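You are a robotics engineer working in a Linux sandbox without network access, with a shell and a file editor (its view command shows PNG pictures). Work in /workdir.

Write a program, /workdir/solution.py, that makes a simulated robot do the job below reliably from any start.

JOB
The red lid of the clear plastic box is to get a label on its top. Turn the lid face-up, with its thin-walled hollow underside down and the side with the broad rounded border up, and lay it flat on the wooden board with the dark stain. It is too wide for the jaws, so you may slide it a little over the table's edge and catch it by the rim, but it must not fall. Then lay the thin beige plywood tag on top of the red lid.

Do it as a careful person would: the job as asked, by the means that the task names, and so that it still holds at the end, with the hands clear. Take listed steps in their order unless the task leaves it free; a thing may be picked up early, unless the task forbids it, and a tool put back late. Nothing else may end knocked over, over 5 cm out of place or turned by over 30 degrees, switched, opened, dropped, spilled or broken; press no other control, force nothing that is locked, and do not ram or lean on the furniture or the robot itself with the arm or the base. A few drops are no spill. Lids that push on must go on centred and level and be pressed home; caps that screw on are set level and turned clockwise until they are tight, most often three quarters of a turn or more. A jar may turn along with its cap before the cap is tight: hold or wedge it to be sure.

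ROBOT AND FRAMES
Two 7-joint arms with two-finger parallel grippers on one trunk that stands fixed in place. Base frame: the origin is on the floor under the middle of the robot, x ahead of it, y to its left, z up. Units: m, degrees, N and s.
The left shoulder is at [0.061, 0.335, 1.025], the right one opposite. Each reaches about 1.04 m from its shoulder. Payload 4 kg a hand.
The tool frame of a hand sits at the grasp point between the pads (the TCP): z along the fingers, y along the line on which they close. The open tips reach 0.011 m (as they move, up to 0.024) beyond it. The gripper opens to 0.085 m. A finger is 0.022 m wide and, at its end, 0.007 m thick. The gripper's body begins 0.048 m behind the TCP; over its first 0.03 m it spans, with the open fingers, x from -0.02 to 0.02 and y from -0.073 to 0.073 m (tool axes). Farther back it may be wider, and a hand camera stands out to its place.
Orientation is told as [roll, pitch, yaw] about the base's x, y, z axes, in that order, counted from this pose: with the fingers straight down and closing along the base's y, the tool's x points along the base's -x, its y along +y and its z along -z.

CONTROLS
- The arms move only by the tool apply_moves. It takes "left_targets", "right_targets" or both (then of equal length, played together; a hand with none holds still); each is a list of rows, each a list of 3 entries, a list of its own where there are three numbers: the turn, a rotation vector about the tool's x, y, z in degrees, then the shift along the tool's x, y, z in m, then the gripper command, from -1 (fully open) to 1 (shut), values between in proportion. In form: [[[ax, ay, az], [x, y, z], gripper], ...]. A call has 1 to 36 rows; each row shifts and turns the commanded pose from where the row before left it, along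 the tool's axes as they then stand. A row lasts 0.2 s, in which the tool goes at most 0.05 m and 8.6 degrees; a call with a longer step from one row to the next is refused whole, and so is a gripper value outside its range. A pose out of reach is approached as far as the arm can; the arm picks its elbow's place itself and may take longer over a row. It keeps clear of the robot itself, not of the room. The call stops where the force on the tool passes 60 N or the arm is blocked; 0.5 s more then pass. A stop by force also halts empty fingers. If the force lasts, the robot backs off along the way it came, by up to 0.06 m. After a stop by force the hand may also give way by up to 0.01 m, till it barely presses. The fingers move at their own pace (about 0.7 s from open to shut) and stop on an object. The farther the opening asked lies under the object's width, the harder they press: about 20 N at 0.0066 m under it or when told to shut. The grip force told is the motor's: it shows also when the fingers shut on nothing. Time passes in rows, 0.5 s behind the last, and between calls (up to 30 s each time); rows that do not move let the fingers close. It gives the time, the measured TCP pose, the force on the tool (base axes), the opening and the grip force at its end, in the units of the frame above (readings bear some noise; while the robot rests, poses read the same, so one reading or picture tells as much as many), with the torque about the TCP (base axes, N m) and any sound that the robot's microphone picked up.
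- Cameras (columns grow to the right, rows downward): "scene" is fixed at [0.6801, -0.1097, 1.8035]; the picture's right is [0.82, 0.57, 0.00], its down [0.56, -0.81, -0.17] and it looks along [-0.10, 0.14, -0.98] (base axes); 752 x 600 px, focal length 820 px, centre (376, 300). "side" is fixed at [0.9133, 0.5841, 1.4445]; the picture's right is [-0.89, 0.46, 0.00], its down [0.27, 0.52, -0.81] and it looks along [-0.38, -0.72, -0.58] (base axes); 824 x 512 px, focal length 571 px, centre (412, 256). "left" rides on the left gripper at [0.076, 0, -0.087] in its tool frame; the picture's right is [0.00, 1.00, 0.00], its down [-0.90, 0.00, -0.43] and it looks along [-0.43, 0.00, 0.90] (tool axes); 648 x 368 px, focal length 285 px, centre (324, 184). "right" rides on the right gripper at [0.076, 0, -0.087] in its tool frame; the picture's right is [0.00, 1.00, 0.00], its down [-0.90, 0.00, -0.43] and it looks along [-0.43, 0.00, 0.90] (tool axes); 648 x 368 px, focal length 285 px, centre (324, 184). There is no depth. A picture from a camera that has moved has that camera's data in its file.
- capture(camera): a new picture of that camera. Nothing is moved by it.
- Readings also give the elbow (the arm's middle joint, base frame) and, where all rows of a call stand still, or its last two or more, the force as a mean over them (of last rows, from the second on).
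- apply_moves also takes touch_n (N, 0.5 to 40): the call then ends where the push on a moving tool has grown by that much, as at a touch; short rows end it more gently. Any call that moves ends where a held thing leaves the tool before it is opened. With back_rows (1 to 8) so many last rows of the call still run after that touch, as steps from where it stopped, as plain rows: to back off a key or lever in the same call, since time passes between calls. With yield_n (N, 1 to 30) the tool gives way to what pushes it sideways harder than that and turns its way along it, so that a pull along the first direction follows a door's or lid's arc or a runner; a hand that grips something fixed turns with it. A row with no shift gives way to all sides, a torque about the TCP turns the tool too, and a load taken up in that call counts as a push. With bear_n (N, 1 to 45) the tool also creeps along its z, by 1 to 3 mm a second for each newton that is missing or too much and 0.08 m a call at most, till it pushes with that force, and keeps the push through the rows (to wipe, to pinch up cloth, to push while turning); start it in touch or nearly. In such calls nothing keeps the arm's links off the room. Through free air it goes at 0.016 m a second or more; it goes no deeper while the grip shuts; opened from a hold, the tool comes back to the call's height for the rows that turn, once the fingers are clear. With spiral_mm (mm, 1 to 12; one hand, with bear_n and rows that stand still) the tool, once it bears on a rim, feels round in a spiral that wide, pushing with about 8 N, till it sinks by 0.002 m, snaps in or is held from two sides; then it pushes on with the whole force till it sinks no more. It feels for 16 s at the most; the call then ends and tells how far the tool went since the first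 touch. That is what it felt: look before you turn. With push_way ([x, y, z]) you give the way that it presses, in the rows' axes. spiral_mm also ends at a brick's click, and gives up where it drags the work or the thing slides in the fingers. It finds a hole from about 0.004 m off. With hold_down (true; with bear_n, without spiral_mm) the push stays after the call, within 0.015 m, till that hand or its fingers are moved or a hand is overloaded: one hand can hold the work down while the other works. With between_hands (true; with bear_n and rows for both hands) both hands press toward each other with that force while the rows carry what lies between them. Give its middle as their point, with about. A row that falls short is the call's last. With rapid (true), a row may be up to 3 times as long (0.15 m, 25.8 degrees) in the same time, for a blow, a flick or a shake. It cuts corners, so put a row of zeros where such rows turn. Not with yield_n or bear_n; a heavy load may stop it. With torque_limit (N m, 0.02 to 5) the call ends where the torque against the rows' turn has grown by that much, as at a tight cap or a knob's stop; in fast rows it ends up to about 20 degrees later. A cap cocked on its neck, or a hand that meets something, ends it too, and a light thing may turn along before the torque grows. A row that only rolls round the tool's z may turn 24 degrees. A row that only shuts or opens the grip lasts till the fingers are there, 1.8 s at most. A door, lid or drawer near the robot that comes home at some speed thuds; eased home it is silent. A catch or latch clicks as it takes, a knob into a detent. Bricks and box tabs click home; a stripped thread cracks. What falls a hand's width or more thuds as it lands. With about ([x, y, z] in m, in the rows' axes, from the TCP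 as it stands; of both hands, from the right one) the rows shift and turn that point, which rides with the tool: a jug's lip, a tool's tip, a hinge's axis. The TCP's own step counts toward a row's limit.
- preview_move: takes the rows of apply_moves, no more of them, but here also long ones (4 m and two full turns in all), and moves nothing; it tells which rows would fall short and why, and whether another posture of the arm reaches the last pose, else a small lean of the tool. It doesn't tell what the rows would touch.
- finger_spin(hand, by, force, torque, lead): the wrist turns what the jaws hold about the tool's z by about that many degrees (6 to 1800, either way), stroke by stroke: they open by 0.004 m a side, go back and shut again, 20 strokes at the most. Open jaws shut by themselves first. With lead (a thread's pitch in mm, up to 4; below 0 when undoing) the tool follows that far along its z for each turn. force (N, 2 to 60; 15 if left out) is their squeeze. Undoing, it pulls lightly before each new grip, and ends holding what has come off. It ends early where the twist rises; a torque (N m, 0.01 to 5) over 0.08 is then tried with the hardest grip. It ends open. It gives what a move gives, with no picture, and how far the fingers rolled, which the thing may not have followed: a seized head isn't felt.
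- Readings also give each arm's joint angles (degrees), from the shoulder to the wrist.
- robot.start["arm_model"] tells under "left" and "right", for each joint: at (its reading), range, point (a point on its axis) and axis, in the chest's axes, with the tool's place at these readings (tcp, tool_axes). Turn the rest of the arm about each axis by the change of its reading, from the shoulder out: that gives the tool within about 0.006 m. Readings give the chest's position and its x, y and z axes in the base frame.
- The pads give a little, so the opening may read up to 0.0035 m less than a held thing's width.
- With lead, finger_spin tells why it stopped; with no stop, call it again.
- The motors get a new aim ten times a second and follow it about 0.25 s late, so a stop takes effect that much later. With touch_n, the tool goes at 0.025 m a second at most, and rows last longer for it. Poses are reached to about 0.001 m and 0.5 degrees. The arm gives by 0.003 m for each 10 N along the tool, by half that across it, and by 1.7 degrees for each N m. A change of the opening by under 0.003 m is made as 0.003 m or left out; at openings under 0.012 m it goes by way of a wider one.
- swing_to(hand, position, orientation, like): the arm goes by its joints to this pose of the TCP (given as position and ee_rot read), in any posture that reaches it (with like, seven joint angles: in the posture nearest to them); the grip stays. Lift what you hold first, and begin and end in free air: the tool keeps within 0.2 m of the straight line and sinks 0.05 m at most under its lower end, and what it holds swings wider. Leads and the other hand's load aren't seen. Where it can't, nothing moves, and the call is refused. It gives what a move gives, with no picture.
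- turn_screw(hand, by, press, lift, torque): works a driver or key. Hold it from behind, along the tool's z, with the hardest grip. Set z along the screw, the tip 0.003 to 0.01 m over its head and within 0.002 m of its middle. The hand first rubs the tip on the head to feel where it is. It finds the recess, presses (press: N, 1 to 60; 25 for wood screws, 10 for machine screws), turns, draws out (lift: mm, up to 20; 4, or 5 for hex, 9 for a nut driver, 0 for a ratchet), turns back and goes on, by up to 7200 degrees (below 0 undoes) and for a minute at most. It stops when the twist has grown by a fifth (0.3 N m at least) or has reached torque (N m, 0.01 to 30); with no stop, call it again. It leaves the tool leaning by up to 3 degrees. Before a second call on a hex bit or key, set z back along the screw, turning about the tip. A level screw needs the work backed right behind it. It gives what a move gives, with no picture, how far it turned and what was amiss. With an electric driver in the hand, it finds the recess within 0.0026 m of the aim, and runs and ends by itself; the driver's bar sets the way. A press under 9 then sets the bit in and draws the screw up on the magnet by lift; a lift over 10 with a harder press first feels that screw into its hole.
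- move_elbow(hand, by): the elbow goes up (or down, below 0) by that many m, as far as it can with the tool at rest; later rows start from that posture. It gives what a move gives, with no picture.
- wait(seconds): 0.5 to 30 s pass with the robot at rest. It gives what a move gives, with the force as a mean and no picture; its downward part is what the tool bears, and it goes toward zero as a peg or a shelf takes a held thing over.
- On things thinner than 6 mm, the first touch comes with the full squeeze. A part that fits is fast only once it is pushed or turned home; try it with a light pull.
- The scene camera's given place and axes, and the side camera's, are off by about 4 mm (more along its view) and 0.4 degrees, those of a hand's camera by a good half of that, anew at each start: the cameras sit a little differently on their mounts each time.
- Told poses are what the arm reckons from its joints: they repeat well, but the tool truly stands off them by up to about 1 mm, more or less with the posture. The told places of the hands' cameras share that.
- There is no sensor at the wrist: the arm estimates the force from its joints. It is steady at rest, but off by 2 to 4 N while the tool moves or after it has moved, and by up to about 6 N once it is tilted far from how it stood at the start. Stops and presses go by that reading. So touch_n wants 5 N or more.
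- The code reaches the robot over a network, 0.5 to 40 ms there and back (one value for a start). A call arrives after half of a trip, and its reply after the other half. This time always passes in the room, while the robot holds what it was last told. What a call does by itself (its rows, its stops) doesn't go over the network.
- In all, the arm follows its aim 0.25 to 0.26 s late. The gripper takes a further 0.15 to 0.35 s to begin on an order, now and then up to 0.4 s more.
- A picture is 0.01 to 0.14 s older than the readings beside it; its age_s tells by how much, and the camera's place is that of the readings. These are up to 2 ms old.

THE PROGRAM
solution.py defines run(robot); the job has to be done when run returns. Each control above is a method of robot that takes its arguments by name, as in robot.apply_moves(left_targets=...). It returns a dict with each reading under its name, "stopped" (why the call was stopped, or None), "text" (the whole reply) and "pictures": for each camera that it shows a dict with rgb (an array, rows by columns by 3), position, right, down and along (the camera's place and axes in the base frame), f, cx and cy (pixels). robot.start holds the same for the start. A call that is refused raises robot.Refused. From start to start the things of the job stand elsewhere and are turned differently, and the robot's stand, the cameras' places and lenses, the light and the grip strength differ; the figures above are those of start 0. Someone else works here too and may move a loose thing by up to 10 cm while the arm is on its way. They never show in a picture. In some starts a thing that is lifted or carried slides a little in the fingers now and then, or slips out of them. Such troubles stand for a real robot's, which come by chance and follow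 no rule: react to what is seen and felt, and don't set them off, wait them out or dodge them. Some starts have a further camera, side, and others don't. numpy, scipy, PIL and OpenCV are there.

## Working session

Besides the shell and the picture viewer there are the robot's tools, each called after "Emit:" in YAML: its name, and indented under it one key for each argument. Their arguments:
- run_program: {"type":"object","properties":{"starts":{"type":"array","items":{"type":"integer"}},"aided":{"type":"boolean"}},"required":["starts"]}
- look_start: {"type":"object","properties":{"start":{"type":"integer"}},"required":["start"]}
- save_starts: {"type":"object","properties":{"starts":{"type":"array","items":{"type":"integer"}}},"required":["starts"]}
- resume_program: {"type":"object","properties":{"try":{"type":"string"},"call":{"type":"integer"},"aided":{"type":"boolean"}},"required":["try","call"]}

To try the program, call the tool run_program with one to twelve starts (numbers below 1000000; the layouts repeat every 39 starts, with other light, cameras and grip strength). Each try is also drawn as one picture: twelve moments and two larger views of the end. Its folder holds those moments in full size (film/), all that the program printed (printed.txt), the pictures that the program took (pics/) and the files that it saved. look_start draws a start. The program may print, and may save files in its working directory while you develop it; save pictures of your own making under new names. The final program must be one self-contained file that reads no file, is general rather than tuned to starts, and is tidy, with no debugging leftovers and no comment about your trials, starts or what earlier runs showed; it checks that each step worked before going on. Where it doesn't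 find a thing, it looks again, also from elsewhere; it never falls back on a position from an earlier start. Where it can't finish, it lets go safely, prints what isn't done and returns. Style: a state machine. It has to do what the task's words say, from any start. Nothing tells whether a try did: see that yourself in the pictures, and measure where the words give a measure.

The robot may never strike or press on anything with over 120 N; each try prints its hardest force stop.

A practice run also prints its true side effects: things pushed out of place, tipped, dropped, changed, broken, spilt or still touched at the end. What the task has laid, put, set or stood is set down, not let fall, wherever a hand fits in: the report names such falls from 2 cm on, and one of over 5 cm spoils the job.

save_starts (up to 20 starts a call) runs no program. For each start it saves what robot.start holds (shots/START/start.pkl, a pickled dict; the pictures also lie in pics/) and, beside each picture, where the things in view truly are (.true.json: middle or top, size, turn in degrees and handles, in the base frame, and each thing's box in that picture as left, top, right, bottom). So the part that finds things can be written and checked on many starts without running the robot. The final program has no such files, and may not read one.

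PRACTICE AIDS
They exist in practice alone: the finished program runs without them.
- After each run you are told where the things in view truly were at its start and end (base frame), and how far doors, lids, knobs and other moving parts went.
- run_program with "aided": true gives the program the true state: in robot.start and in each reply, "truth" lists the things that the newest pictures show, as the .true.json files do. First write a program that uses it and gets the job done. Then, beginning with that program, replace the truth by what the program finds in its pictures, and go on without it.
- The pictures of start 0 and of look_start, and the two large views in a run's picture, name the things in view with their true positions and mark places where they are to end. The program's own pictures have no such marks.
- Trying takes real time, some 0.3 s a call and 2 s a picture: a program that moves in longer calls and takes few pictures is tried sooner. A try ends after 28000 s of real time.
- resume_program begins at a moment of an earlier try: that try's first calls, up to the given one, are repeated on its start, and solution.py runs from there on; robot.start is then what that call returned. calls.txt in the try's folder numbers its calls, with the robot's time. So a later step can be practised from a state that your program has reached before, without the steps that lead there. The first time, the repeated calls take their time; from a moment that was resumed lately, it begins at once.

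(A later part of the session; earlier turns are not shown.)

```bash
cd /workdir; cat src/b_vision.py
```

```text
# ------------------------------------------------------------------ vision

MAP_CELL = 0.0025
WORK_AREA = (0.33, 1.08, -0.70, 0.70)
FLAT = (0.01, 0.01, 0.001, 0.3, 0.3, 10)
LOOSE = (0.01, 0.01, 0.015, 12, 12, 10)
BY_WALL = (0.004, 0.005, 0.004, 6, 4, 4)
BY_FACES = (0.007, 0.007, 0.001, 0.4, 0.4, 8)
LID_LEVELS = (0.007, -0.003)     # the band of its wall that shows as the lid's outline
STEEP = 24
LEAST_SUPPORT = {LID: 0.55, BOARD: 0.7, TAG: 0.75, BOX: 0.4}


def ramp(values, low, high):
    return np.clip((values - low) / (high - low), 0, 1)


class View:
    """One picture, with evidence per pixel: 1 shows the thing, -1 does not, 0 may hide it."""

    def __init__(self, picture, on_hand):
        self.position = np.array(picture["position"])
        self.axes = np.array([picture["right"], picture["down"], picture["along"]])
        self.focal = picture["f"]
        self.centre = np.array([picture["cx"], picture["cy"]]) - 0.5
        self.mounting_error = (0.002, 0.004) if on_hand else (0.004, 0.007)
        red, green, blue = cv2.split(cv2.GaussianBlur(picture["rgb"].astype(np.float32), (0, 0), 1.0))
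        self.brightness, sharp_green, _ = cv2.split(picture["rgb"].astype(np.float32))
        hue = (green - blue) / np.maximum(red - blue, 1)
        saturation = (red - blue) / np.maximum(red, 1)
        coloured = ramp(saturation, 0.12, 0.22) * ramp(red - blue, 7, 14)
        lid = ramp(hue, 0.15, 0.09) * ramp(hue, -0.25, -0.12)
        wood = ramp(hue, 0.29, 0.37) * ramp(hue, 0.95, 0.8)
        pale = wood * ramp(green / np.maximum(red, 1), 0.66, 0.73)
        strong = ramp(saturation, 0.2, 0.3)
        off_lid = 1 - cv2.dilate(cv2.erode(coloured * lid, np.ones((5, 5))), np.ones((11, 11)))
        self.evidence = {
            LID: coloured * (2 * lid - 1),
            BOARD: coloured * (1 - lid) * (wood * (1 - 0.7 * pale) * strong - (1 - wood) * off_lid),
            TAG: coloured * (wood * (1.2 + 0.8 * pale) - 1) * np.maximum(strong, 1 - wood),
            JAR: 2 * pale * ramp(saturation, 0.3, 0.4) - 1,
            BOX: ramp(saturation, 0.35, 0.22) * ramp(red, 45, 70) - strong * coloured,
        }
        self.contrast = {LID: self.brightness - 1.5 * sharp_green, BOARD: sharp_green, TAG: sharp_green,
                         BOX: self.evidence[BOX]}

    def project(self, points):
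        local = (points - self.position) @ self.axes.T
        depth = local[..., 2:]
        return np.where(depth > 0.02, self.centre + self.focal * local[..., :2] / np.maximum(depth, 0.02), -1e4)

    def aim_error(self, point):
        """By how many pixels the camera's mounting may displace the point."""
        offset, angle = self.mounting_error
        return self.focal * math.hypot(offset / np.linalg.norm(point - self.position), angle)

    def sample(self, image, pixels):
        places = pixels.reshape(-1, *pixels.shape[-2:]).astype(np.float32)
        return cv2.remap(image, places, None, cv2.INTER_LINEAR).reshape(pixels.shape[:-1])

    def hide(self, shape, pose, kinds):
        """Marks where a known thing stands, so that it is not taken for one of these kinds."""
        corners = np.vstack([shape.outline(z * shape.height / 2, 0.008) for z in (-1, 1)])
        pixels = self.project(transform(pose, corners))
        if pixels.min() > -1e4:
            for kind in kinds:
                cv2.fillConvexPoly(self.evidence[kind], cv2.convexHull(pixels.astype(np.int32)), 0)


def map_grid(area, height):
    xs, ys = np.meshgrid(np.arange(area[0], area[1], MAP_CELL), np.arange(area[2], area[3], MAP_CELL))
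    return np.stack([xs, ys, np.full_like(xs, height)], -1)


def search(shape, views, height, area=WORK_AREA, count=3):
    """The best (score, x, y, yaw) for the shape's outline on a level plane; 2 is a perfect score."""
    grid = map_grid(area, height)
    total, weight = 0, 0.02
    for view in views:
        pixels = view.project(grid)
        rays = grid - view.position
        steepness = (rays[..., 2] ** 2 / (rays ** 2).sum(-1)).astype(np.float32)
        evidence = view.sample(view.evidence[shape], pixels)
        total = total + steepness * evidence
        weight = weight + steepness * np.abs(evidence)
    chart = (total / weight).astype(np.float32)
    reach = (math.hypot(shape.length, shape.width) / 2 // MAP_CELL + 7) * MAP_CELL
    patch = map_grid([-reach, reach + MAP_CELL / 2] * 2, 0.0)
    yaws = np.arange(0, 180, 7.5) if shape.length > shape.width else [0.0]
    scores = []
    for yaw in yaws:
        inset = shape.inset(turn(Z, yaw), patch)
        inside = (inset > 0) * np.where(inset < 0.015, 1.0, 0.4)
        around = (inset < 0) & (inset > -0.012)
        kernel = inside / inside.sum() - around / around.sum()
        scores.append(cv2.filter2D(chart, -1, kernel.astype(np.float32), borderType=cv2.BORDER_CONSTANT))
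    best, best_yaw = np.max(scores, 0), np.argmax(scores, 0)
    found = []
    for _ in range(count):
        row, column = np.unravel_index(best.argmax(), best.shape)
        found.append((float(best[row, column]), *grid[row, column, :2], yaws[best_yaw[row, column]]))
        cv2.circle(best, (int(column), int(row)), int(shape.width / 2 / MAP_CELL), -2, -1)
    return found


def silhouette(shape, pose, view):
    """Points spread over the shape's outline as seen, with their outward normals in the picture."""
    levels = LID_LEVELS if shape is LID else (shape.height / 2, -shape.height / 2)
    corners = np.vstack([shape.outline(z * np.sign(pose[2, 2])) for z in levels])
    pixels = view.project(transform(pose, corners))
    if pixels.min() <= -1e4:
        return np.zeros((0, 3)), np.zeros((0, 2))
    hull = cv2.convexHull(pixels.astype(np.float32), returnPoints=False).ravel()
    hull = np.append(hull, hull[0])
    edges = np.diff(pixels[hull], axis=0)
    lengths = np.linalg.norm(edges, axis=1) + 1e-9
    ends = np.cumsum(lengths)
    along = (np.arange(96) + 0.5) / 96 * ends[-1]
    index = np.searchsorted(ends, along)
    share = ((ends[index] - along) / lengths[index])[:, None]
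    points = corners[hull[index]] * share + corners[hull[index + 1]] * (1 - share)
    normals = edges[index][:, ::-1] * [1, -1] / lengths[index, None]
    if shape is LID:
        off_tabs = np.abs(points[:, 1]) > 0.027
        points, normals = points[off_tabs], normals[off_tabs]
    return transform(pose, points), normals


def find_edges(view, shape, pixels, normals, reach):
    """How far along each normal the thing's edge lies, whether there is one, and whether one could show."""
    band = 4
    steps = np.arange(-reach - band, reach + band) + 0.5
    profile = view.sample(view.evidence[shape], pixels[:, None] + normals[:, None] * steps[:, None])
    sums = np.pad(np.cumsum(profile, 1), ((0, 0), (1, 0)))
    drop = (2 * sums[:, band:-band] - sums[:, :-2 * band] - sums[:, 2 * band:]) / band
    rough = (drop - 0.3 * np.abs(np.arange(-reach, reach + 1)) / reach).argmax(1) - reach
    fine = np.arange(-4.5, 2.1, 0.5)
    line = pixels[:, None] + normals[:, None] * (rough[:, None] + fine)[..., None]
    contrast = sum(view.sample(view.contrast[shape], line + aside * normals[:, None, ::-1] * [1, -1]) for aside in (-1, 0, 1))
    fall = contrast[:, :-3] - contrast[:, 3:]
    fall = np.maximum(fall - 0.6 * fall.max(1, keepdims=True), 0) + 1e-6
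    offset = rough + fall @ (fine[:-3] + 0.75) / fall.sum(1)
    visible = np.abs(profile[:, reach:reach + 2 * band]).mean(1) > 0.6
    return offset, drop.max(1) > 1.15, visible


@dataclass
class Sighting:
    pose: np.ndarray
    support: float      # the share of the visible outline at which an edge was found
    seen: float         # the same share of the whole outline, in the view that shows most


def fit(shape, views, start, freedom):
    """Moves the shape from start until its outline lies on the edges in all views.

    freedom holds the expected errors of start: along and about its own x, y, z.
    Each camera may be aimed a little off and may swell outlines, which is solved for as well.
    """
    flaws = [[view.aim_error(start[:3, 3])] * 2 + [0.7] for view in views]
    spread = np.concatenate([freedom[:3], np.radians(freedom[3:]), *flaws])
    state = np.zeros(len(spread))

    def posed(values):
        return start @ pose_of(values[:3], cv2.Rodrigues(values[3:6].copy())[0])

    for millimetres in (16, 16, 10, 10, 6, 6, 4, 4, 4):
        pose = posed(state)
        normal_matrix, gradient = np.diag(spread ** -2.0), -state / spread ** 2
        matched, visible_count = [0], 1e-9
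        for number, view in enumerate(views):
            points, normals = silhouette(shape, pose, view)
            if not len(points):
                continue
            scale = max(1.0, 0.001 * view.focal / np.linalg.norm(pose[:3, 3] - view.position))
            reach = round(scale * millimetres)
            aim, swell = slice(6 + 3 * number, 8 + 3 * number), 8 + 3 * number
            pixels = view.project(points)
            offset, found, visible = find_edges(view, shape, pixels + state[aim] + state[swell] * normals,
                                                normals, reach)
            slopes = np.stack([((view.project(points + 1e-4 * axis) - pixels) * normals).sum(1) / 1e-4
                               for axis in (X, Y, Z)], 1)
            jacobian = np.zeros((len(points), len(state)))
            jacobian[:, :3], jacobian[:, aim], jacobian[:, swell] = slopes @ start[:3, :3], normals, 1
            jacobian[:, 3:6] = np.cross(points - pose[:3, 3], slopes) @ start[:3, :3]
            weights = 0.25 * found / (1 + (offset / (0.35 * reach)) ** 2) ** 2
            normal_matrix += jacobian.T @ (jacobian * weights[:, None])
            gradient += jacobian.T @ (weights * offset)
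            matched.append((found & (np.abs(offset) < 2 * scale)).mean())
            visible_count += (visible | found).mean()
        state += np.linalg.solve(normal_matrix, gradient)
    return Sighting(posed(state), sum(matched) / visible_count, max(matched))


def track(shape, views, pose, freedom=FLAT):
    """The thing's pose if it is still about where it was, else None."""
    sighting = fit(shape, views, pose, freedom)
    return sighting.pose if sighting.support > 0.5 and sighting.seen > 0.1 else None


def locate(shape, views, expected=None):
    """The pose of the thing that looks most like the shape, or None. The lid may lie at a slant.

    Near a pose where the thing is expected, a small part of its outline is enough.
    """
    if expected is None:
        area, floor, starts = WORK_AREA, TABLE, []
        least_score, least_seen = 0.6, 0.45
    else:
        area = np.repeat(expected[:2, 3], 2) + [-0.22, 0.22, -0.22, 0.22]
        floor, starts = expected[2, 3] - shape.height / 2, [expected]
        least_score, least_seen = 0.3, 0.1 if shape is BOARD else 0.3
    found = search(shape, views, floor + min(shape.height, 0.043), area)
    starts += [shape.resting(x, y, yaw, floor) for score, x, y, yaw in found if score > least_score]
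    sightings = [fit(shape, views, start, LOOSE if shape is LID else FLAT) for start in starts]
    if shape is LID and all(sighting.support < 0.8 for sighting in sightings):
        raised = shape.resting(*found[0][1:], TABLE + 0.028)
        sightings += [fit(shape, views, raised @ turn(axis, tilt), LOOSE)
                      for axis, tilt in [(X, 40), (X, -40), (Y, 18), (Y, -18)]]
    DEBUG("locate", shape.name, expected is not None, [(round(g.support, 2), round(g.seen, 2)) for g in sightings])
    sightings = [sighting for sighting in sightings
                 if sighting.support > LEAST_SUPPORT[shape] and sighting.seen > least_seen]
    return max(sightings, key=lambda sighting: sighting.support + sighting.seen).pose if sightings else None


def clutter(view, tag):
    """Points on the table, around the tag, where the view shows other pale things, however small."""
    grid = map_grid(np.repeat(tag[:2, 3], 2) + [-0.26, 0.26, -0.26, 0.26], TABLE)
    points = grid[view.sample(view.evidence[TAG], view.project(grid)) > 0.05]
    for _ in range(3):
        on_tag = TAG.inset(tag, points) > -0.006
        if on_tag.sum() > 0.7 * TAG.length * TAG.width / MAP_CELL ** 2:
            points[:, :2] += tag[:2, 3] - points[on_tag, :2].mean(0)
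    return points[TAG.inset(tag, points) < -0.007]


def shows_hollow(view, lid):
    """Whether, from close by, the lid's edge shows as a thin bright line, as it does on the hollow side alone."""
    rings = np.array([LID.rim(LID.height / 2, -inset, 8) for inset in np.arange(-0.001, 0.0091, 0.0005)])
    rings = rings[:, np.abs(rings[0, :, 1]) > 0.03]
    profile = np.log(view.sample(view.brightness, view.project(transform(lid, rings))) + 10)
    DEBUG("rim contrast", np.median((profile[:-5] - profile[5:]).max(0)))
    return bool(np.median((profile[:-5] - profile[5:]).max(0)) > 0.17)


# ------------------------------------------------------------------ what lies on what

def floor_under(shape, points, places):
    """The height of what the thing would lie on at each of the points."""
    heights = np.full(len(points), TABLE)
    for below in {TAG: (BOARD, LID), LID: (BOARD,)}.get(shape, ()):
        if below in places:
            inset = below.inset(places[below], points)
            top = places[below][2, 3] + below.height / 2 - (below is LID) * (inset > LID_BORDER) * LID_RECESS
            heights = np.where(inset > 0, top, heights)
    return heights


def settled(shape, pose, places):
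    """The pose in which a thing seen at pose has to rest; pictures tell only steep slants reliably."""
    if tilt_of(pose) > STEEP:
        return shifted(pose, (TABLE - transform(pose, shape.outline(-shape.height / 2, -0.002))[:, 2].min()) * Z)
    flat = shape.resting(*pose[:2, 3], heading_of(pose[:3, 0]))
    rim = transform(flat, shape.rim(grow=-0.004))
    plane = np.column_stack([np.ones(len(rim)), rim[:, :2] - flat[:2, 3]])
    height, *slope = linprog([1, 0, 0], -plane, -floor_under(shape, rim, places), bounds=(None, None)).x
    return frame([*flat[:2, 3], height + shape.height / 2], Z - [*slope, 0], flat[:3, 1])
```

```bash
cd /workdir; cat src/c_plan.py src/d_routes.py
```

```text
# ------------------------------------------------------------------ arm model and planning

SHOULDER = np.array([0.06, 0.33, 1.025])
UPPER_ARM, FOREARM, HAND = 0.4208, 0.3143, 0.3095
JOINT_LIMITS = np.array([[-175, 175], [-126, 126], [-175, 175], [14, 145], [-175, 175], [-117, 117], [-175, 175]])
HAND_CAMERA = frame([0.076, 0, -0.087], [-0.43, 0, 0.90], np.array([-0.90, 0, -0.43]))
TRUNK = Shape("trunk", 0.26, 0.70, 1.15, 0.03)
FULL_OPENING = 0.085
FINGER_HALF_WIDTH = 0.011
TRAVEL_HEIGHT = 1.04
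PAD_BALLS = 8


def tip_reach(opening):
    """How far the fingertips reach beyond the TCP."""
    return 0.024 - 0.057 * (1 - math.sqrt(1 - ((opening / 2 - 0.006) / 0.057) ** 2))


def hand_balls(opening):
    """Balls (x, y, z, radius) that fill the hand, in the tool frame; the pads come first."""
    tip, half = tip_reach(opening), opening / 2
    balls = [(x, s * (half + 0.0035), tip - 0.004, 0.005) for s in (-1, 1) for x in (-0.007, 0, 0.007)]
    for y, z, radius in [(half + 0.006, tip - 0.02, 0.012), (half + 0.022, tip - 0.052, 0.016), (0.055, -0.063, 0.019)]:
        balls += [(0, -y, z, radius), (0, y, z, radius)]
    balls += [(0, 0, -0.075, 0.035), (0, 0, -HAND, 0.055)] + [(0, 0, z, 0.043) for z in (-0.115, -0.16, -0.21, -0.26)]
    balls += [(0.083, 0, -0.098, 0.024), (0.063, 0.025, -0.152, 0.027), (0.063, -0.025, -0.152, 0.027),
              (-0.04, 0, -0.1, 0.028)]
    return np.array(balls)


def place_balls(poses, balls):
    """Balls given in a moving frame, for each of that frame's poses."""
    centres = balls[:, :3] @ np.swapaxes(poses[..., :3, :3], -1, -2) + poses[..., None, :3, 3]
    return np.concatenate([centres, np.broadcast_to(balls[:, 3:], centres.shape[:-1] + (1,))], -1)


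def forward(side, joints):
    """Tool poses, Jacobians and balls along the forearm, for rows of joint angles."""
    cos, sin = np.cos(np.radians(joints)), np.sin(np.radians(joints))
    x, y, z = (np.tile(axis, (len(joints), 1)) for axis in (X, Y, Z))
    point = np.tile(SHOULDER * [1, side, 1], (len(joints), 1))
    axes, points = [], []
    for index, sense in enumerate([-side, 0, side, 0, side, 0, side]):
        c, s = cos[:, index:index + 1], sin[:, index:index + 1]
        if index == 2:
            point = point + 0.0118 * side * y + UPPER_ARM * z
        if index == 4:
            point = point - 0.0128 * side * y + FOREARM * z
        axes.append(sense * z if sense else y)
        points.append(point)
        if sense:
            x, y = c * x + sense * s * y, c * y - sense * s * x
        else:
            x, z = c * x - s * z, s * x + c * z
    poses = np.tile(np.eye(4), (len(joints), 1, 1))
    poses[:, :3] = np.stack([-x, -y, z, point + HAND * z], -1)
    axes, points = np.stack(axes, 1), np.stack(points, 1)
    jacobians = np.concatenate([np.cross(axes, poses[:, None, :3, 3] - points), axes], 2).transpose(0, 2, 1)
    forearm = np.full((len(joints), 4, 4), 0.055)
    forearm[..., :3] = points[:, 3:4] + np.array([0, 0.25, 0.5, 0.75])[:, None] * (points[:, 4:5] - points[:, 3:4])
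    return poses, jacobians, forearm


def reaches(side, pose):
    distance = np.linalg.norm(pose[:3, 3] - HAND * pose[:3, 2] - SHOULDER * [1, side, 1])
    return 0.26 < distance < UPPER_ARM + FOREARM - 0.01


def postures(side, pose):
    """Joint angles for a tool pose that is in reach: a few places of the elbow, both bends of the wrist."""
    def zyz(m):
        return math.atan2(m[1, 2], m[0, 2]), math.acos(np.clip(m[2, 2], -1, 1)), math.atan2(m[2, 1], -m[2, 0])

    span = pose[:3, 3] - HAND * pose[:3, 2] - SHOULDER * [1, side, 1]
    distance, ahead = np.linalg.norm(span), unit(span)
    up = unit(Z - ahead * ahead[2])
    lift = math.acos((UPPER_ARM ** 2 + distance ** 2 - FOREARM ** 2) / (2 * UPPER_ARM * distance))
    found = []
    for swivel in np.radians([-15, 15, 45]):
        outward = math.cos(swivel) * up + math.sin(swivel) * side * np.cross(up, ahead)
        upper = math.cos(lift) * ahead + math.sin(lift) * outward
        fore = unit(span - UPPER_ARM * upper)
        hinge = np.cross(upper, fore)
        a, b, c = zyz(frame(Z, upper, hinge))
        d, e, f = zyz(frame(Z, fore, hinge)[:3, :3].T @ pose[:3, :3] * [-1, -1, 1])
        for flip, bend in ((0, e), (math.pi, -e)):
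            angles = [-side * a, b, side * c, math.acos(upper @ fore), side * (d + flip), bend, side * (f + flip)]
            found.append((np.degrees(angles) + 180) % 360 - 180)
    return found


def joint_margin(joints):
    return np.minimum(joints - JOINT_LIMITS[:, 0], JOINT_LIMITS[:, 1] - joints).min(-1)


def follow(side, joints, goals):
    """The joint angles that the arm runs through on straight ways to the goals, for a batch of starts."""
    poses = forward(side, joints)[0]
    shifts = goals[:, :3, 3] - poses[:, :3, 3]
    turns = Rotation.from_matrix(goals[:, :3, :3] @ poses[:, :3, :3].transpose(0, 2, 1)).as_rotvec()
    count = 2 + int(max(np.linalg.norm(shifts, axis=1).max() / 0.025, np.linalg.norm(turns, axis=1).max() / 0.09))
    path = []
    for share in np.append(np.arange(1, count) / (count - 1), 1.0):
        now, jacobians, _ = forward(side, joints)
        aim = Rotation.from_rotvec(turns * share).as_matrix() @ poses[:, :3, :3]
        error = np.concatenate([poses[:, :3, 3] + shifts * share - now[:, :3, 3],
                                np.cross(now[:, :3, :3], aim, axis=1).sum(2) / 2], 1)
        transposed = jacobians.transpose(0, 2, 1)
        step = transposed @ np.linalg.solve(jacobians @ transposed + 1e-5 * np.eye(6), error[..., None])
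        joints = joints + np.degrees(step[..., 0])
        path.append(joints)
    return path


@dataclass
class Room:
    """What a hand has to keep clear of."""
    blocks: dict                # Shape: pose
    balls: np.ndarray           # the other arm
    opening: float
    touched: tuple = ()         # shapes that the pads and what they carry may touch

    def clearance(self, poses, forearm=None, load=None):
        """The least gap for each tool pose; load holds the balls of what is carried."""
        balls = place_balls(poses, hand_balls(self.opening))
        body = np.arange(balls.shape[1]) >= PAD_BALLS
        for extra, is_body in ((forearm, True), (load, False)):
            if extra is not None:
                balls, body = np.concatenate([balls, extra], 1), np.append(body, [is_body] * extra.shape[1])
        centres, radii = balls[..., :3], balls[..., 3]
        gaps = np.where(body, centres[..., 2] - TABLE, 1.0)
        for shape, pose in self.blocks.items():
            gaps = np.minimum(gaps, np.where(body | (shape not in self.touched), shape.distance(pose, centres), 1.0))
        squares = (centres ** 2).sum(-1)[..., None] + (self.balls[:, :3] ** 2).sum(-1) - 2 * centres @ self.balls[:, :3].T
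        gaps = np.minimum(gaps, (np.sqrt(np.abs(squares)) - self.balls[:, 3]).min(-1))
        return (gaps - radii).min(1)


@dataclass
class Route:
    """Tool poses that are passed in straight lines."""
    poses: list
    cost: float = 0.0
    held: np.ndarray = None     # the pose, in the tool frame, of what is carried
    loaded_from: int = 0        # it is carried from this pose on
    load: Shape = LID
    joints: np.ndarray = None   # set by planning, where the arm has to swing to the route's start


def aloft(side, pose):
    """The pose raised to travel height, and drawn toward the shoulder where reach demands it."""
    pose = shifted(pose, max(0.0, TRAVEL_HEIGHT - pose[2, 3]) * Z)
    span = pose[:3, 3] - HAND * pose[:3, 2] - SHOULDER * [1, side, 1]
    allowed = math.sqrt(max(0.69 ** 2 - span[2] ** 2, 0.04))
    return shifted(pose, -level(span) * max(0.0, math.hypot(span[0], span[1]) - allowed))


def rate(side, room, routes, starts, leads, via=None):
    """The penalty of each route for coming near joint limits and obstacles; infinite where it can't be run.

    The arm begins at the joint angles starts, which it swings to from via, and passes the poses leads first.
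    """
    joints = np.array(starts)
    radius = routes[0].load.height / 2
    edge = np.column_stack([routes[0].load.outline(0, -radius)[::3], np.full(10, radius)])
    load = None if routes[0].held is None else place_balls(np.array([route.held for route in routes]), edge)
    margin, clearance = np.full(len(routes), 90.0), np.ones(len(routes))

    def check(path, loaded, spare):
        for angles in path:
            poses, _, forearm = forward(side, angles)
            carried = None
            if loaded and load is not None:
                carried = np.concatenate([load[..., :3] @ poses[:, :3, :3].transpose(0, 2, 1) + poses[:, None, :3, 3],
                                          load[..., 3:]], -1)
            np.minimum(clearance, room.clearance(poses, forearm, carried) - spare, out=clearance)

    if via is not None:
        check([via + (joints - via) * share for share in np.linspace(0.1, 1, 10)], not routes[0].loaded_from, 0.03)
    goals = np.array([lead + route.poses for lead, route in zip(leads, routes)])
    for index in range(goals.shape[1]):
        path = follow(side, joints, goals[:, index])
        joints = path[-1]
        margin = np.minimum(margin, joint_margin(np.array(path)).min(0))
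        loaded = not routes[0].loaded_from or index - len(leads[0]) > routes[0].loaded_from
        check(path[:-1], loaded, 0.0)
    penalty = 2 * ramp(margin, 22, 5) ** 2 + 3 * ramp(clearance, 0.018, 0.002) ** 2
    return np.where((margin > 5) & (clearance > 0.002), penalty, np.inf)


def plan(side, joints, routes, room, direct=False):
    """The best of the routes, or None. Unless direct, the arm gets to its start by way of travel height."""
    routes = [route for route in routes if all(reaches(side, pose) for pose in route.poses)]
    if not routes:
        return None
    poses = np.array([route.poses for route in routes])
    gaps = room.clearance(poses.reshape(-1, 4, 4)).reshape(len(routes), -1).min(1)
    bounds = np.array([route.cost for route in routes]) + 3 * ramp(gaps, 0.018, 0.002) ** 2
    order = [index for index in np.argsort(bounds, kind="stable") if gaps[index] > 0.002][:480]
    raised = aloft(side, forward(side, joints[None])[0][0])
    raised_joints = follow(side, joints[None], raised[None])[-1]
    best, lowest = None, np.inf
    for first in range(0, len(order), 40):
        if bounds[order[first]] + 0.25 > lowest:
            break
        batch = [routes[index] for index in order[first:first + 40]]
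        leads = [[] if direct else [raised, aloft(side, route.poses[0])] for route in batch]
        options = [(route, None) for route in batch]
        penalties = rate(side, room, batch, [joints] * len(batch), leads)
        penalties[[gap(raised, route.poses[0])[1] > 170 for route in batch]] = np.inf   # a half turn may go either way
        swings = [] if direct else [(route, angles, lead[1:]) for route, lead in zip(batch, leads)
                                    if reaches(side, lead[1]) for angles in postures(side, lead[1])
                                    if joint_margin(angles) > 8]
        if swings:
            options += [swing[:2] for swing in swings]
            travel = np.abs(np.array([swing[1] for swing in swings]) - raised_joints).max(1)
            penalties = np.append(penalties, 0.15 + travel / 600 + rate(side, room, *zip(*swings), via=raised_joints))
        for (route, angles), penalty in zip(options, penalties):
            if route.cost + penalty < lowest:
                lowest = route.cost + penalty
                best = replace(route, cost=lowest, joints=angles)
    return best


# ------------------------------------------------------------------ the routes of the job

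PINCH_OPENING = 0.030
TAKE_OPENING = 0.050
TAKE_DEPTH = 0.014
RELEASE_OPENING = 0.040
TAG_OPENING = 0.066
TAG_RELEASE_OPENING = 0.056
DRAG_OPENING = 0.020
LEANS = (0, 10, -10, 20, -20, 30, -30, 40, -40, 48, -48, 56, -56)
HOME_JOINTS = np.array([4.0, 16.0, 0.0, 72.0, 0.0, 92.0, -152.0])


def direction(heading):
    return turn(Z, heading)[:3, 0]


def turned_about(pose, point, axis, degrees):
    return pose_of(point) @ turn(axis, degrees) @ pose_of(-np.asarray(point)) @ pose


def backed(pose, distance):
    return shifted(pose, -distance * pose[:3, 2])


def tips_at(point, down, closing, lean, opening, depth):
    """The tool pose with the fingertips on the floor at point, leaning from down about the closing line.

    The part of the pads that comes within depth of the floor is centred on the point.
    """
    pose = turn(closing, lean) @ frame([0, 0, 0], down, closing)
    low_side = math.copysign(1, pose[:3, 0] @ down)
    corner = transform(pose, [low_side * FINGER_HALF_WIDTH, 0, tip_reach(opening)])
    slope = math.tan(math.radians(abs(lean))) + 1e-6
    middle = (min(2 * FINGER_HALF_WIDTH * math.cos(math.radians(lean)), depth / slope) - depth * slope) / 2
    return shifted(pose, point - corner + middle * low_side * unit(pose[:3, 0] - down * (pose[:3, 0] @ down)))


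def look_routes(side, point, distance):
    """Poses whose camera looks steeply down at the point."""
    routes = []
    for swerve, slant, flip in product((0, 25, -25, 55, -55, 90, -90), (8, 20, 32, 44), (1, -1)):
        ahead = direction(heading_of(point - SHOULDER * [1, side, 1]) + swerve)
        sight = turn(np.cross(Z, ahead), -slant)[:3, :3] @ -Z
        camera = frame(point - distance * sight, sight, flip * ahead)
        routes.append(Route([camera @ np.linalg.inv(HAND_CAMERA)], slant / 30 + abs(swerve) / 200))
    return routes


def stands_back(side, pose):
    """Whether a hand there is out of the other's way and out of the scene camera's view of the table."""
    return pose[0, 3] < 0.5 and pose[1, 3] * side > 0.09 and pose[2, 3] > 1.06


def park_routes(side):
    routes = look_routes(side, np.array([0.70, 0.17 * side, TABLE]), 0.56)
    return [route for route in routes if stands_back(side, route.poses[0])]


def home_route(side):
    return Route([forward(side, HOME_JOINTS[None])[0][0]], joints=HOME_JOINTS)


def meeting_pose(taker_side):
    """Where the lid changes hands: its x axis toward the hand that takes it.

    The z axis of a lid in a hand points out of its top face, which here is down.
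    """
    return frame([0.60, 0.02 * taker_side, 0.91], -Z, direction(20 * taker_side) * taker_side)


def take_pose(lid, flip):
    """The grip across the lid's thickness, at the end to which its x axis points."""
    position = transform(lid, [LID.length / 2 - TAKE_DEPTH + tip_reach(LID.height), 0, 0])
    return frame(position, -lid[:3, 0], flip * lid[:3, 2])


def pinch_routes(lid, meeting):
    """Above the wall, at the wall, lifted, carried to the meeting, and clear of the lid again."""
    routes = []
    for yaw, (normal, size), flip, lean in product((0, 180), [(-X, LID.length), (Y, LID.width), (-Y, LID.width)],
                                                   (1, -1), LEANS):
        pose = lid @ turn(X, 180) @ turn(Z, yaw)
        foot = transform(pose, normal * (size - LID_WALL) / 2 + Z * (LID_HOLLOW - LID.height / 2))
        grasp = tips_at(foot, pose[:3, 2], flip * pose[:3, :3] @ normal, lean, PINCH_OPENING, LID_HOLLOW)
        held = np.linalg.inv(grasp) @ pose
        passing = meeting @ np.linalg.inv(held)
        raised = shifted(grasp, 0.07 * Z + 0.04 * level(meeting[:3, 3] - lid[:3, 3]))
        poses = [backed(grasp, 0.06), grasp, shifted(grasp, 0.02 * Z), raised, passing,
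                 shifted(passing, 0.03 * Z), shifted(passing, 0.13 * Z)]
        routes.append(Route(poses, abs(lean) / 35 + gap(grasp, passing)[1] / 200 + 0.8 * (size == LID.width), held, 3))
    return routes


def set_down_route(held, support, place, heading):
    """Above the support, the lid's far end on it, the near end lowered, the finger drawn out, and away.

    As it slides off the finger the lid moves forward a little, so it is set down that much short.
    """
    ahead = direction(heading)
    across = np.cross(Z, ahead)
    middle = transform(place, Z * support.height / 2)
    flat = frame(middle + Z * LID.height / 2 - 0.005 * ahead, Z, -across)
    rim = transform(flat, LID.rim(density=40))
    pivot = middle + ahead * ((rim[support.inset(place, rim) > 0] - middle) @ ahead).max()
    hand = flat @ np.linalg.inv(held)
    seated = turned_about(hand, pivot, across, 18)
    lower = -np.sign(hand[2, 1])
    rest = transform(hand, [0, lower * LID.height / 2, tip_reach(LID.height) - TAKE_DEPTH])
    steep = turn(across, 40) @ hand
    pad = transform(steep, [0, lower * RELEASE_OPENING / 2, tip_reach(RELEASE_OPENING) - TAKE_DEPTH])
    low = shifted(steep, rest + 0.016 * Z - pad)
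    poses = [shifted(seated, 0.05 * Z), seated, low, shifted(low, -0.03 * ahead), shifted(low, 0.1 * Z - 0.035 * ahead)]
    skew = abs((heading - heading_of(place[:3, 0]) + 90) % 180 - 90)
    return Route(poses, max((25 - skew) / 25, (skew - 25) / 65), held)


def set_down_routes(held, support, place):
    return [set_down_route(held, support, place, heading) for heading in range(-140, 141, 7)]


def taking_routes(lid, board):
    """Before the lid's end, around it, rolled over with the camera passing on top, and on to the board."""
    routes = []
    for flip in (1, -1):
        grip = take_pose(lid, flip)
        roll = 90 * np.sign(grip[2, 1])
        poses = [backed(grip, 0.06), grip, grip @ turn(Z, roll), grip @ turn(Z, 2 * roll)]
        routes += [replace(route, poses=poses + route.poses, loaded_from=1)
                   for route in set_down_routes(np.linalg.inv(grip) @ lid, BOARD, board)]
    return routes


def lowering_routes(held, place):
    """Above the place, what is held from above on it, and away; it may be turned on the way."""
    poses = [place @ turn(Z, yaw) @ np.linalg.inv(held) for yaw in range(0, 360, 30)]
    return [Route([shifted(pose, 0.06 * Z), pose, shifted(pose, 0.08 * Z)]) for pose in poses]


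def border_routes(lid, board):
    """Above the face-up lid's border, astride it, lifted, over the board, on it, and away."""
    routes = []
    for side, flip, lean, skew in product((1, -1), (1, -1), LEANS[:9], (25, -25, 45, -45, 70, -70, 90)):
        foot = transform(lid, [0, side * (LID.width - LID_BORDER) / 2, LID.height / 2 - LID_RECESS])
        grasp = tips_at(foot, -lid[:3, 2], flip * lid[:3, 1], lean, PINCH_OPENING, LID_RECESS)
        held = np.linalg.inv(grasp) @ lid
        for half_turn in (0, 180):
            goal = LID.resting(*board[:2, 3], heading_of(board[:3, 0]) + skew + half_turn, TABLE + BOARD.height)
            laid = goal @ np.linalg.inv(held)
            carry = max(grasp[2, 3], laid[2, 3]) + 0.015
            poses = [backed(grasp, 0.07), grasp, shifted(grasp, (carry - grasp[2, 3]) * Z),
                     shifted(laid, (carry - laid[2, 3]) * Z), laid, backed(laid, 0.07)]
            routes.append(Route(poses, abs(lean) / 20 + gap(grasp, laid)[1] / 90 + abs(skew) / 150, held, 2))
    return routes


def tag_place(lid):
    return lid @ pose_of(Z * (LID.height / 2 - LID_RECESS + TAG.height / 2))


def lay_routes(held, lid):
    """Over the lid's recess with the tag, down in it, and away; lengthwise the tag fits between the borders."""
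    routes = []
    for skew, half_turn in product((0, 12, -12, 40, -40, 65, -65, 90), (0, 180)):
        laid = tag_place(lid) @ turn(Z, skew + half_turn) @ np.linalg.inv(held)
        poses = [shifted(laid, 0.06 * Z), laid, shifted(laid, 0.08 * Z)]
        routes.append(Route(poses, min(abs(skew) / 25, 1.8), held, load=TAG))
    return routes


def tag_routes(tag, lid):
    """Above the tag, around its long edges, lifted, and on to the lid."""
    routes = []
    for flip, lean, along in product((1, -1), LEANS, (0, 0.018, -0.018)):
        foot = transform(tag, [along, 0, -TAG.height / 2])
        grasp = tips_at(foot, -Z, flip * tag[:3, 1], lean, TAG_OPENING, TAG.height)
        poses = [shifted(backed(grasp, 0.03), 0.04 * Z), grasp, shifted(backed(grasp, 0.04), 0.04 * Z)]
        for lay in lay_routes(np.linalg.inv(grasp) @ tag, lid):
            cost = lay.cost + (lean / 40) ** 2 + abs(along) * 40 + gap(grasp, lay.poses[1])[1] / 300
            routes.append(Route(poses + lay.poses, cost))
    return routes


def drag_shifts(places, litter):
    """Ways to draw the tag past the litter toward the table's free middle, the most promising first."""
    tag, rated = places[TAG], []
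    for heading, length in product(range(0, 360, 15), (0.06, 0.10, 0.14)):
        way = [shifted(tag, share * length * direction(heading)) for share in np.linspace(0.125, 1, 8)]
        middles = np.array(way)[:, :3, 3]
        space = np.min([-shape.inset(pose, middles) for shape, pose in places.items() if shape is not TAG], 0)
        depth = np.max([TAG.inset(pose, litter) for pose in way], 0)
        if space[2:].min() > 0.035 and middles[-1, 0] > 0.56:
            far = np.linalg.norm(middles[-1, :2] - [0.66, 0.1])
            swept = math.sqrt(np.clip(depth + 0.008, 0, None).sum())
            rated.append((10 * far + 15 * max(0.09 - space[-1], 0) + 3 * swept, heading, length))
    return [length * direction(heading) for _, heading, length in sorted(rated)]


def drag_routes(side, tag, shift):
    """Above the tag, the fingertips on it, drawn along the table by shift, and lifted.

    The tips slip forward on the tag as they draw it, so they begin near its rear. At a pinch one tip will do.
    """
    routes = []
    toward = heading_of(tag[:3, 3] - SHOULDER * [1, side, 1])
    for swerve, u, v in product((0, 12, -12, 25, -25, 45, -45), np.linspace(-0.045, 0.045, 7), np.linspace(-0.034, 0.034, 5)):
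        across, point = direction(toward + swerve + 90), transform(tag, [u, v, TAG.height / 2])
        tips_on = np.sum(TAG.inset(tag, point + np.outer([-1, 1], across) * (DRAG_OPENING / 2 + 0.002)) > 0.005)
        ahead = (point - tag[:3, 3]) @ unit(shift)
        for flip, lean in product((1, -1), (15, 30, 42, 50, 56, 61)) if tips_on else ():
            press = tips_at(point, -Z, flip * across, -flip * lean, DRAG_OPENING, 0.0)
            poses = [shifted(backed(press, 0.03), 0.04 * Z), press, shifted(press, shift), shifted(press, shift + 0.06 * Z)]
            routes.append(Route(poses, (lean / 50) ** 2 + 30 * (ahead + 0.03) + abs(swerve) / 200 + 1.5 * (2 - tips_on)))
    return routes
```

```bash
cd /workdir; cat src/e_arm.py; cat src/z_debug.py; cat dev/lg.sh
```

```text
# ------------------------------------------------------------------ the arms

class State(Enum):
    SURVEY = auto()
    PINCH_LID = auto()
    HAND_OVER = auto()
    TURN_LID = auto()
    SET_LID_DOWN = auto()
    SHIFT_LID = auto()
    PICK_TAG = auto()
    DRAG_TAG = auto()
    LAY_TAG = auto()
    RECOVER = auto()
    DONE = auto()


class Setback(Exception):
    """A step did not work; the job takes stock and goes on from what it finds."""

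    def __init__(self, reason, stalled=None):
        super().__init__(reason)
        self.stalled = stalled      # the arm that did not get through, if that was the trouble


@dataclass
class Hold:
    """What a hand holds, where in the tool frame, and how."""
    shape: Shape
    pose: np.ndarray
    widths: tuple           # the openings that show it to be still there
    release: float          # the opening that lets it go
    resume: State = None    # where the job goes on after a setback; with none, the thing is laid down
    setbacks: int = 0


class Arm:
    def __init__(self, robot, readings, name):
        self.robot, self.readings, self.name = robot, readings, name
        self.side = 1 if name == "left" else -1
        self.goal = self.pose
        self.opening = FULL_OPENING
        self.hold = None

    @property
    def pose(self):
        turned = Rotation.from_euler("xyz", self.readings[self.name + "_ee_rot"], degrees=True)
        return pose_of(self.readings[self.name + "_position"], turned.as_matrix() @ FINGERS_DOWN)

    @property
    def joints(self):
        return np.array(self.readings[self.name + "_joint angles"], float)

    @property
    def width(self):
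        return self.readings[self.name + "_width"]

    def balls(self):
        return np.vstack([place_balls(self.pose, hand_balls(self.width)), forward(self.side, self.joints[None])[2][0]])

    def holds(self):
        return self.hold is not None and self.hold.widths[0] < self.width < self.hold.widths[1]

    def check_hold(self):
        if self.hold and not self.holds():
            raise Setback(f"the {self.hold.shape.name} is not in the {self.name} hand")

    def play(self, poses, step, spin, **options):
        """Runs straight from pose to pose, unchecked, and returns why the arm was stopped, if it was."""
        command = float(np.clip(1 - 2 * self.opening / FULL_OPENING, -1, 1))
        rows = []
        for pose in poses:
            distance, angle = gap(self.goal, pose)
            count = max(1, math.ceil(max(distance / step, angle / spin)))
            axes, shift = self.goal[:3, :3], (pose[:3, 3] - self.goal[:3, 3]) / count
            twist = Rotation.from_matrix(axes.T @ pose[:3, :3]).as_rotvec() / count
            for _ in range(count):
                rows.append([np.degrees(twist).tolist(), (axes.T @ shift).tolist(), command])
                axes = axes @ cv2.Rodrigues(twist)[0]
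            self.goal = pose
        for first in range(0, len(rows), 36):
            self.readings.update(self.robot.apply_moves(**{self.name + "_targets": rows[first:first + 36]}, **options))
            if self.readings["stopped"]:
                DEBUG("stop", self.name, self.readings["stopped"][:200])
                self.goal = self.pose
                return self.readings["stopped"]
        return None

    def move(self, *poses, step=0.045, spin=8.0):
        """A move through free air, which is checked to have arrived."""
        stopped = self.play([*poses, poses[-1]], step, spin)
        if not stopped and near(self.pose, self.goal, 0.02, 8) and not near(self.pose, self.goal, 0.003, 1.5):
            DEBUG("correct", gap(self.pose, self.goal))
            self.goal = self.pose
            stopped = self.play([poses[-1]] * 2, step, spin)
        if stopped or not near(self.pose, self.goal, 0.02, 8):
            DEBUG("short", gap(self.pose, self.goal), self.joints)
            self.goal = self.pose
            raise Setback(f"the {self.name} arm did not arrive: {stopped or 'it fell short'}", self)
        self.check_hold()

    def feel(self, pose, beyond):
        """Goes slowly to the pose and a little beyond, until it touches.

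        Returns how far short of the pose the touch came (below 0: beyond it), or None if there was none.
        """
        way = unit(pose[:3, 3] - self.goal[:3, 3])
        if not self.play([shifted(pose, beyond * way)], 0.003, 2.0, touch_n=6):
            return None
        short = float((pose[:3, 3] - self.pose[:3, 3]) @ way)
        self.goal = shifted(pose, -short * way)
        DEBUG("touch short %.4f" % short)
        self.check_hold()
        return short

    def land(self, pose, early, late):
        """Comes down on the pose by touch; backs away if the touch comes too early or too late."""
        start = self.goal
        short = self.feel(pose, late + 0.008)
        if short is None or not -late < short < early:
            self.move(start)
            raise Setback("the touch did not come where it was expected")

    def back_out(self):
        if self.pose[2, 3] < TRAVEL_HEIGHT - 0.04:
            self.play([backed(self.goal, 0.06)], 0.015, 8.0)
            self.goal = self.pose

    def grip(self, opening):
        self.opening = opening
        self.play([self.goal], 1, 1)

    def take(self, hold, opening):
        self.grip(opening)
        self.hold = hold
        DEBUG("take", hold.shape.name, self.width, self.readings[self.name + "_grasp_force"])
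        self.check_hold()

    def let_go(self):
        hold, self.hold = self.hold, None
        self.grip(hold.release)

    def enter(self, route, direct=False):
        """Goes to the start of a planned route."""
        pace = {"step": 0.03, "spin": 6.0} if self.hold else {}
        raised, stage = aloft(self.side, self.goal), aloft(self.side, route.poses[0])
        if direct:
            self.move(route.poses[0], **pace)
        elif route.joints is None:
            self.move(raised, stage, route.poses[0], **pace)
        else:
            self.move(raised, **pace)
            self.swing(stage, route.joints)
            self.move(route.poses[0], **pace)

    def swing(self, pose, joints):
        angles = Rotation.from_matrix(pose[:3, :3] @ FINGERS_DOWN).as_euler("xyz", degrees=True)
        try:
            self.readings.update(self.robot.swing_to(hand=self.name, position=pose[:3, 3].tolist(),
                                                     orientation=angles.tolist(), like=joints.tolist()))
        except self.robot.Refused as refusal:
            raise Setback(f"the {self.name} arm cannot swing there: {refusal}", self) from refusal
        DEBUG("swing", self.name, np.round(self.joints - joints))
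        self.goal = pose if near(self.pose, pose, 0.005, 2) else self.pose
        if self.readings["stopped"]:
            raise Setback(f"the {self.name} arm was stopped: {self.readings['stopped']}", self)



_log = []
_job = []
T_MAX = 500
def DEBUG(*a):
    def f(x):
        if isinstance(x, np.ndarray) and x.shape == (4, 4):
            return "[%.4f %.4f %.4f yaw %.1f tilt %.1f]" % (*x[:3, 3], heading_of(x[:3, 0]), math.degrees(math.acos(np.clip(x[2, 2], -1, 1))))
        if isinstance(x, np.ndarray): return str(np.round(x, 4).tolist())
        if isinstance(x, (tuple, list)): return "(" + ",".join(f(y) for y in x) + ")"
        if isinstance(x, (float, np.floating)): return "%.4g" % x
        return str(x)
    t = _job[0].readings.get("t", 0) if _job else 0
    with open("log.txt", "a") as o: o.write("%5.1f " % t + " ".join(f(x) for x in a) + "\n")
    if a[0] == "STATE" and t > T_MAX: raise _Abort()
class _Abort(Exception): pass
_print = print
def print(*a):
    DEBUG("PRINT", *a); _print(*a)
def _v(self, camera):
    import pickle
    rep = self.robot.capture(camera=camera)
    t = rep.get("truth", []); t = t["things"] if isinstance(t, dict) else t
    DEBUG("  view", len(_log), camera, [(x["name"][:5], x["centre"], x.get("yaw"), x.get("tilt")) for x in t if x.get("size",[0])[0] in (0.17,0.15,0.08)])
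    pickle.dump(dict(truth=t, cam=camera, t=self.readings["t"], pic=rep["pictures"][camera]), open("cap%03d.pkl" % len(_log), "wb"))
    _log.append(1)
    return View(rep["pictures"][camera], on_hand=camera != "scene")
Job.view = _v
def run(robot):
    _job.append(Job(robot))
    try: _job[0].run()
    except _Abort: print("ABORTED for time")
# compact log
cut -c1-${2:-210} runs/$1/log.txt | grep -v -e " free " -e " jar " -e " box " -e "locate" -e " stop .*changed by as much" -e "view [0-9]* \(left\|right\) ()" -e "view [0-9]* scene ()"
```

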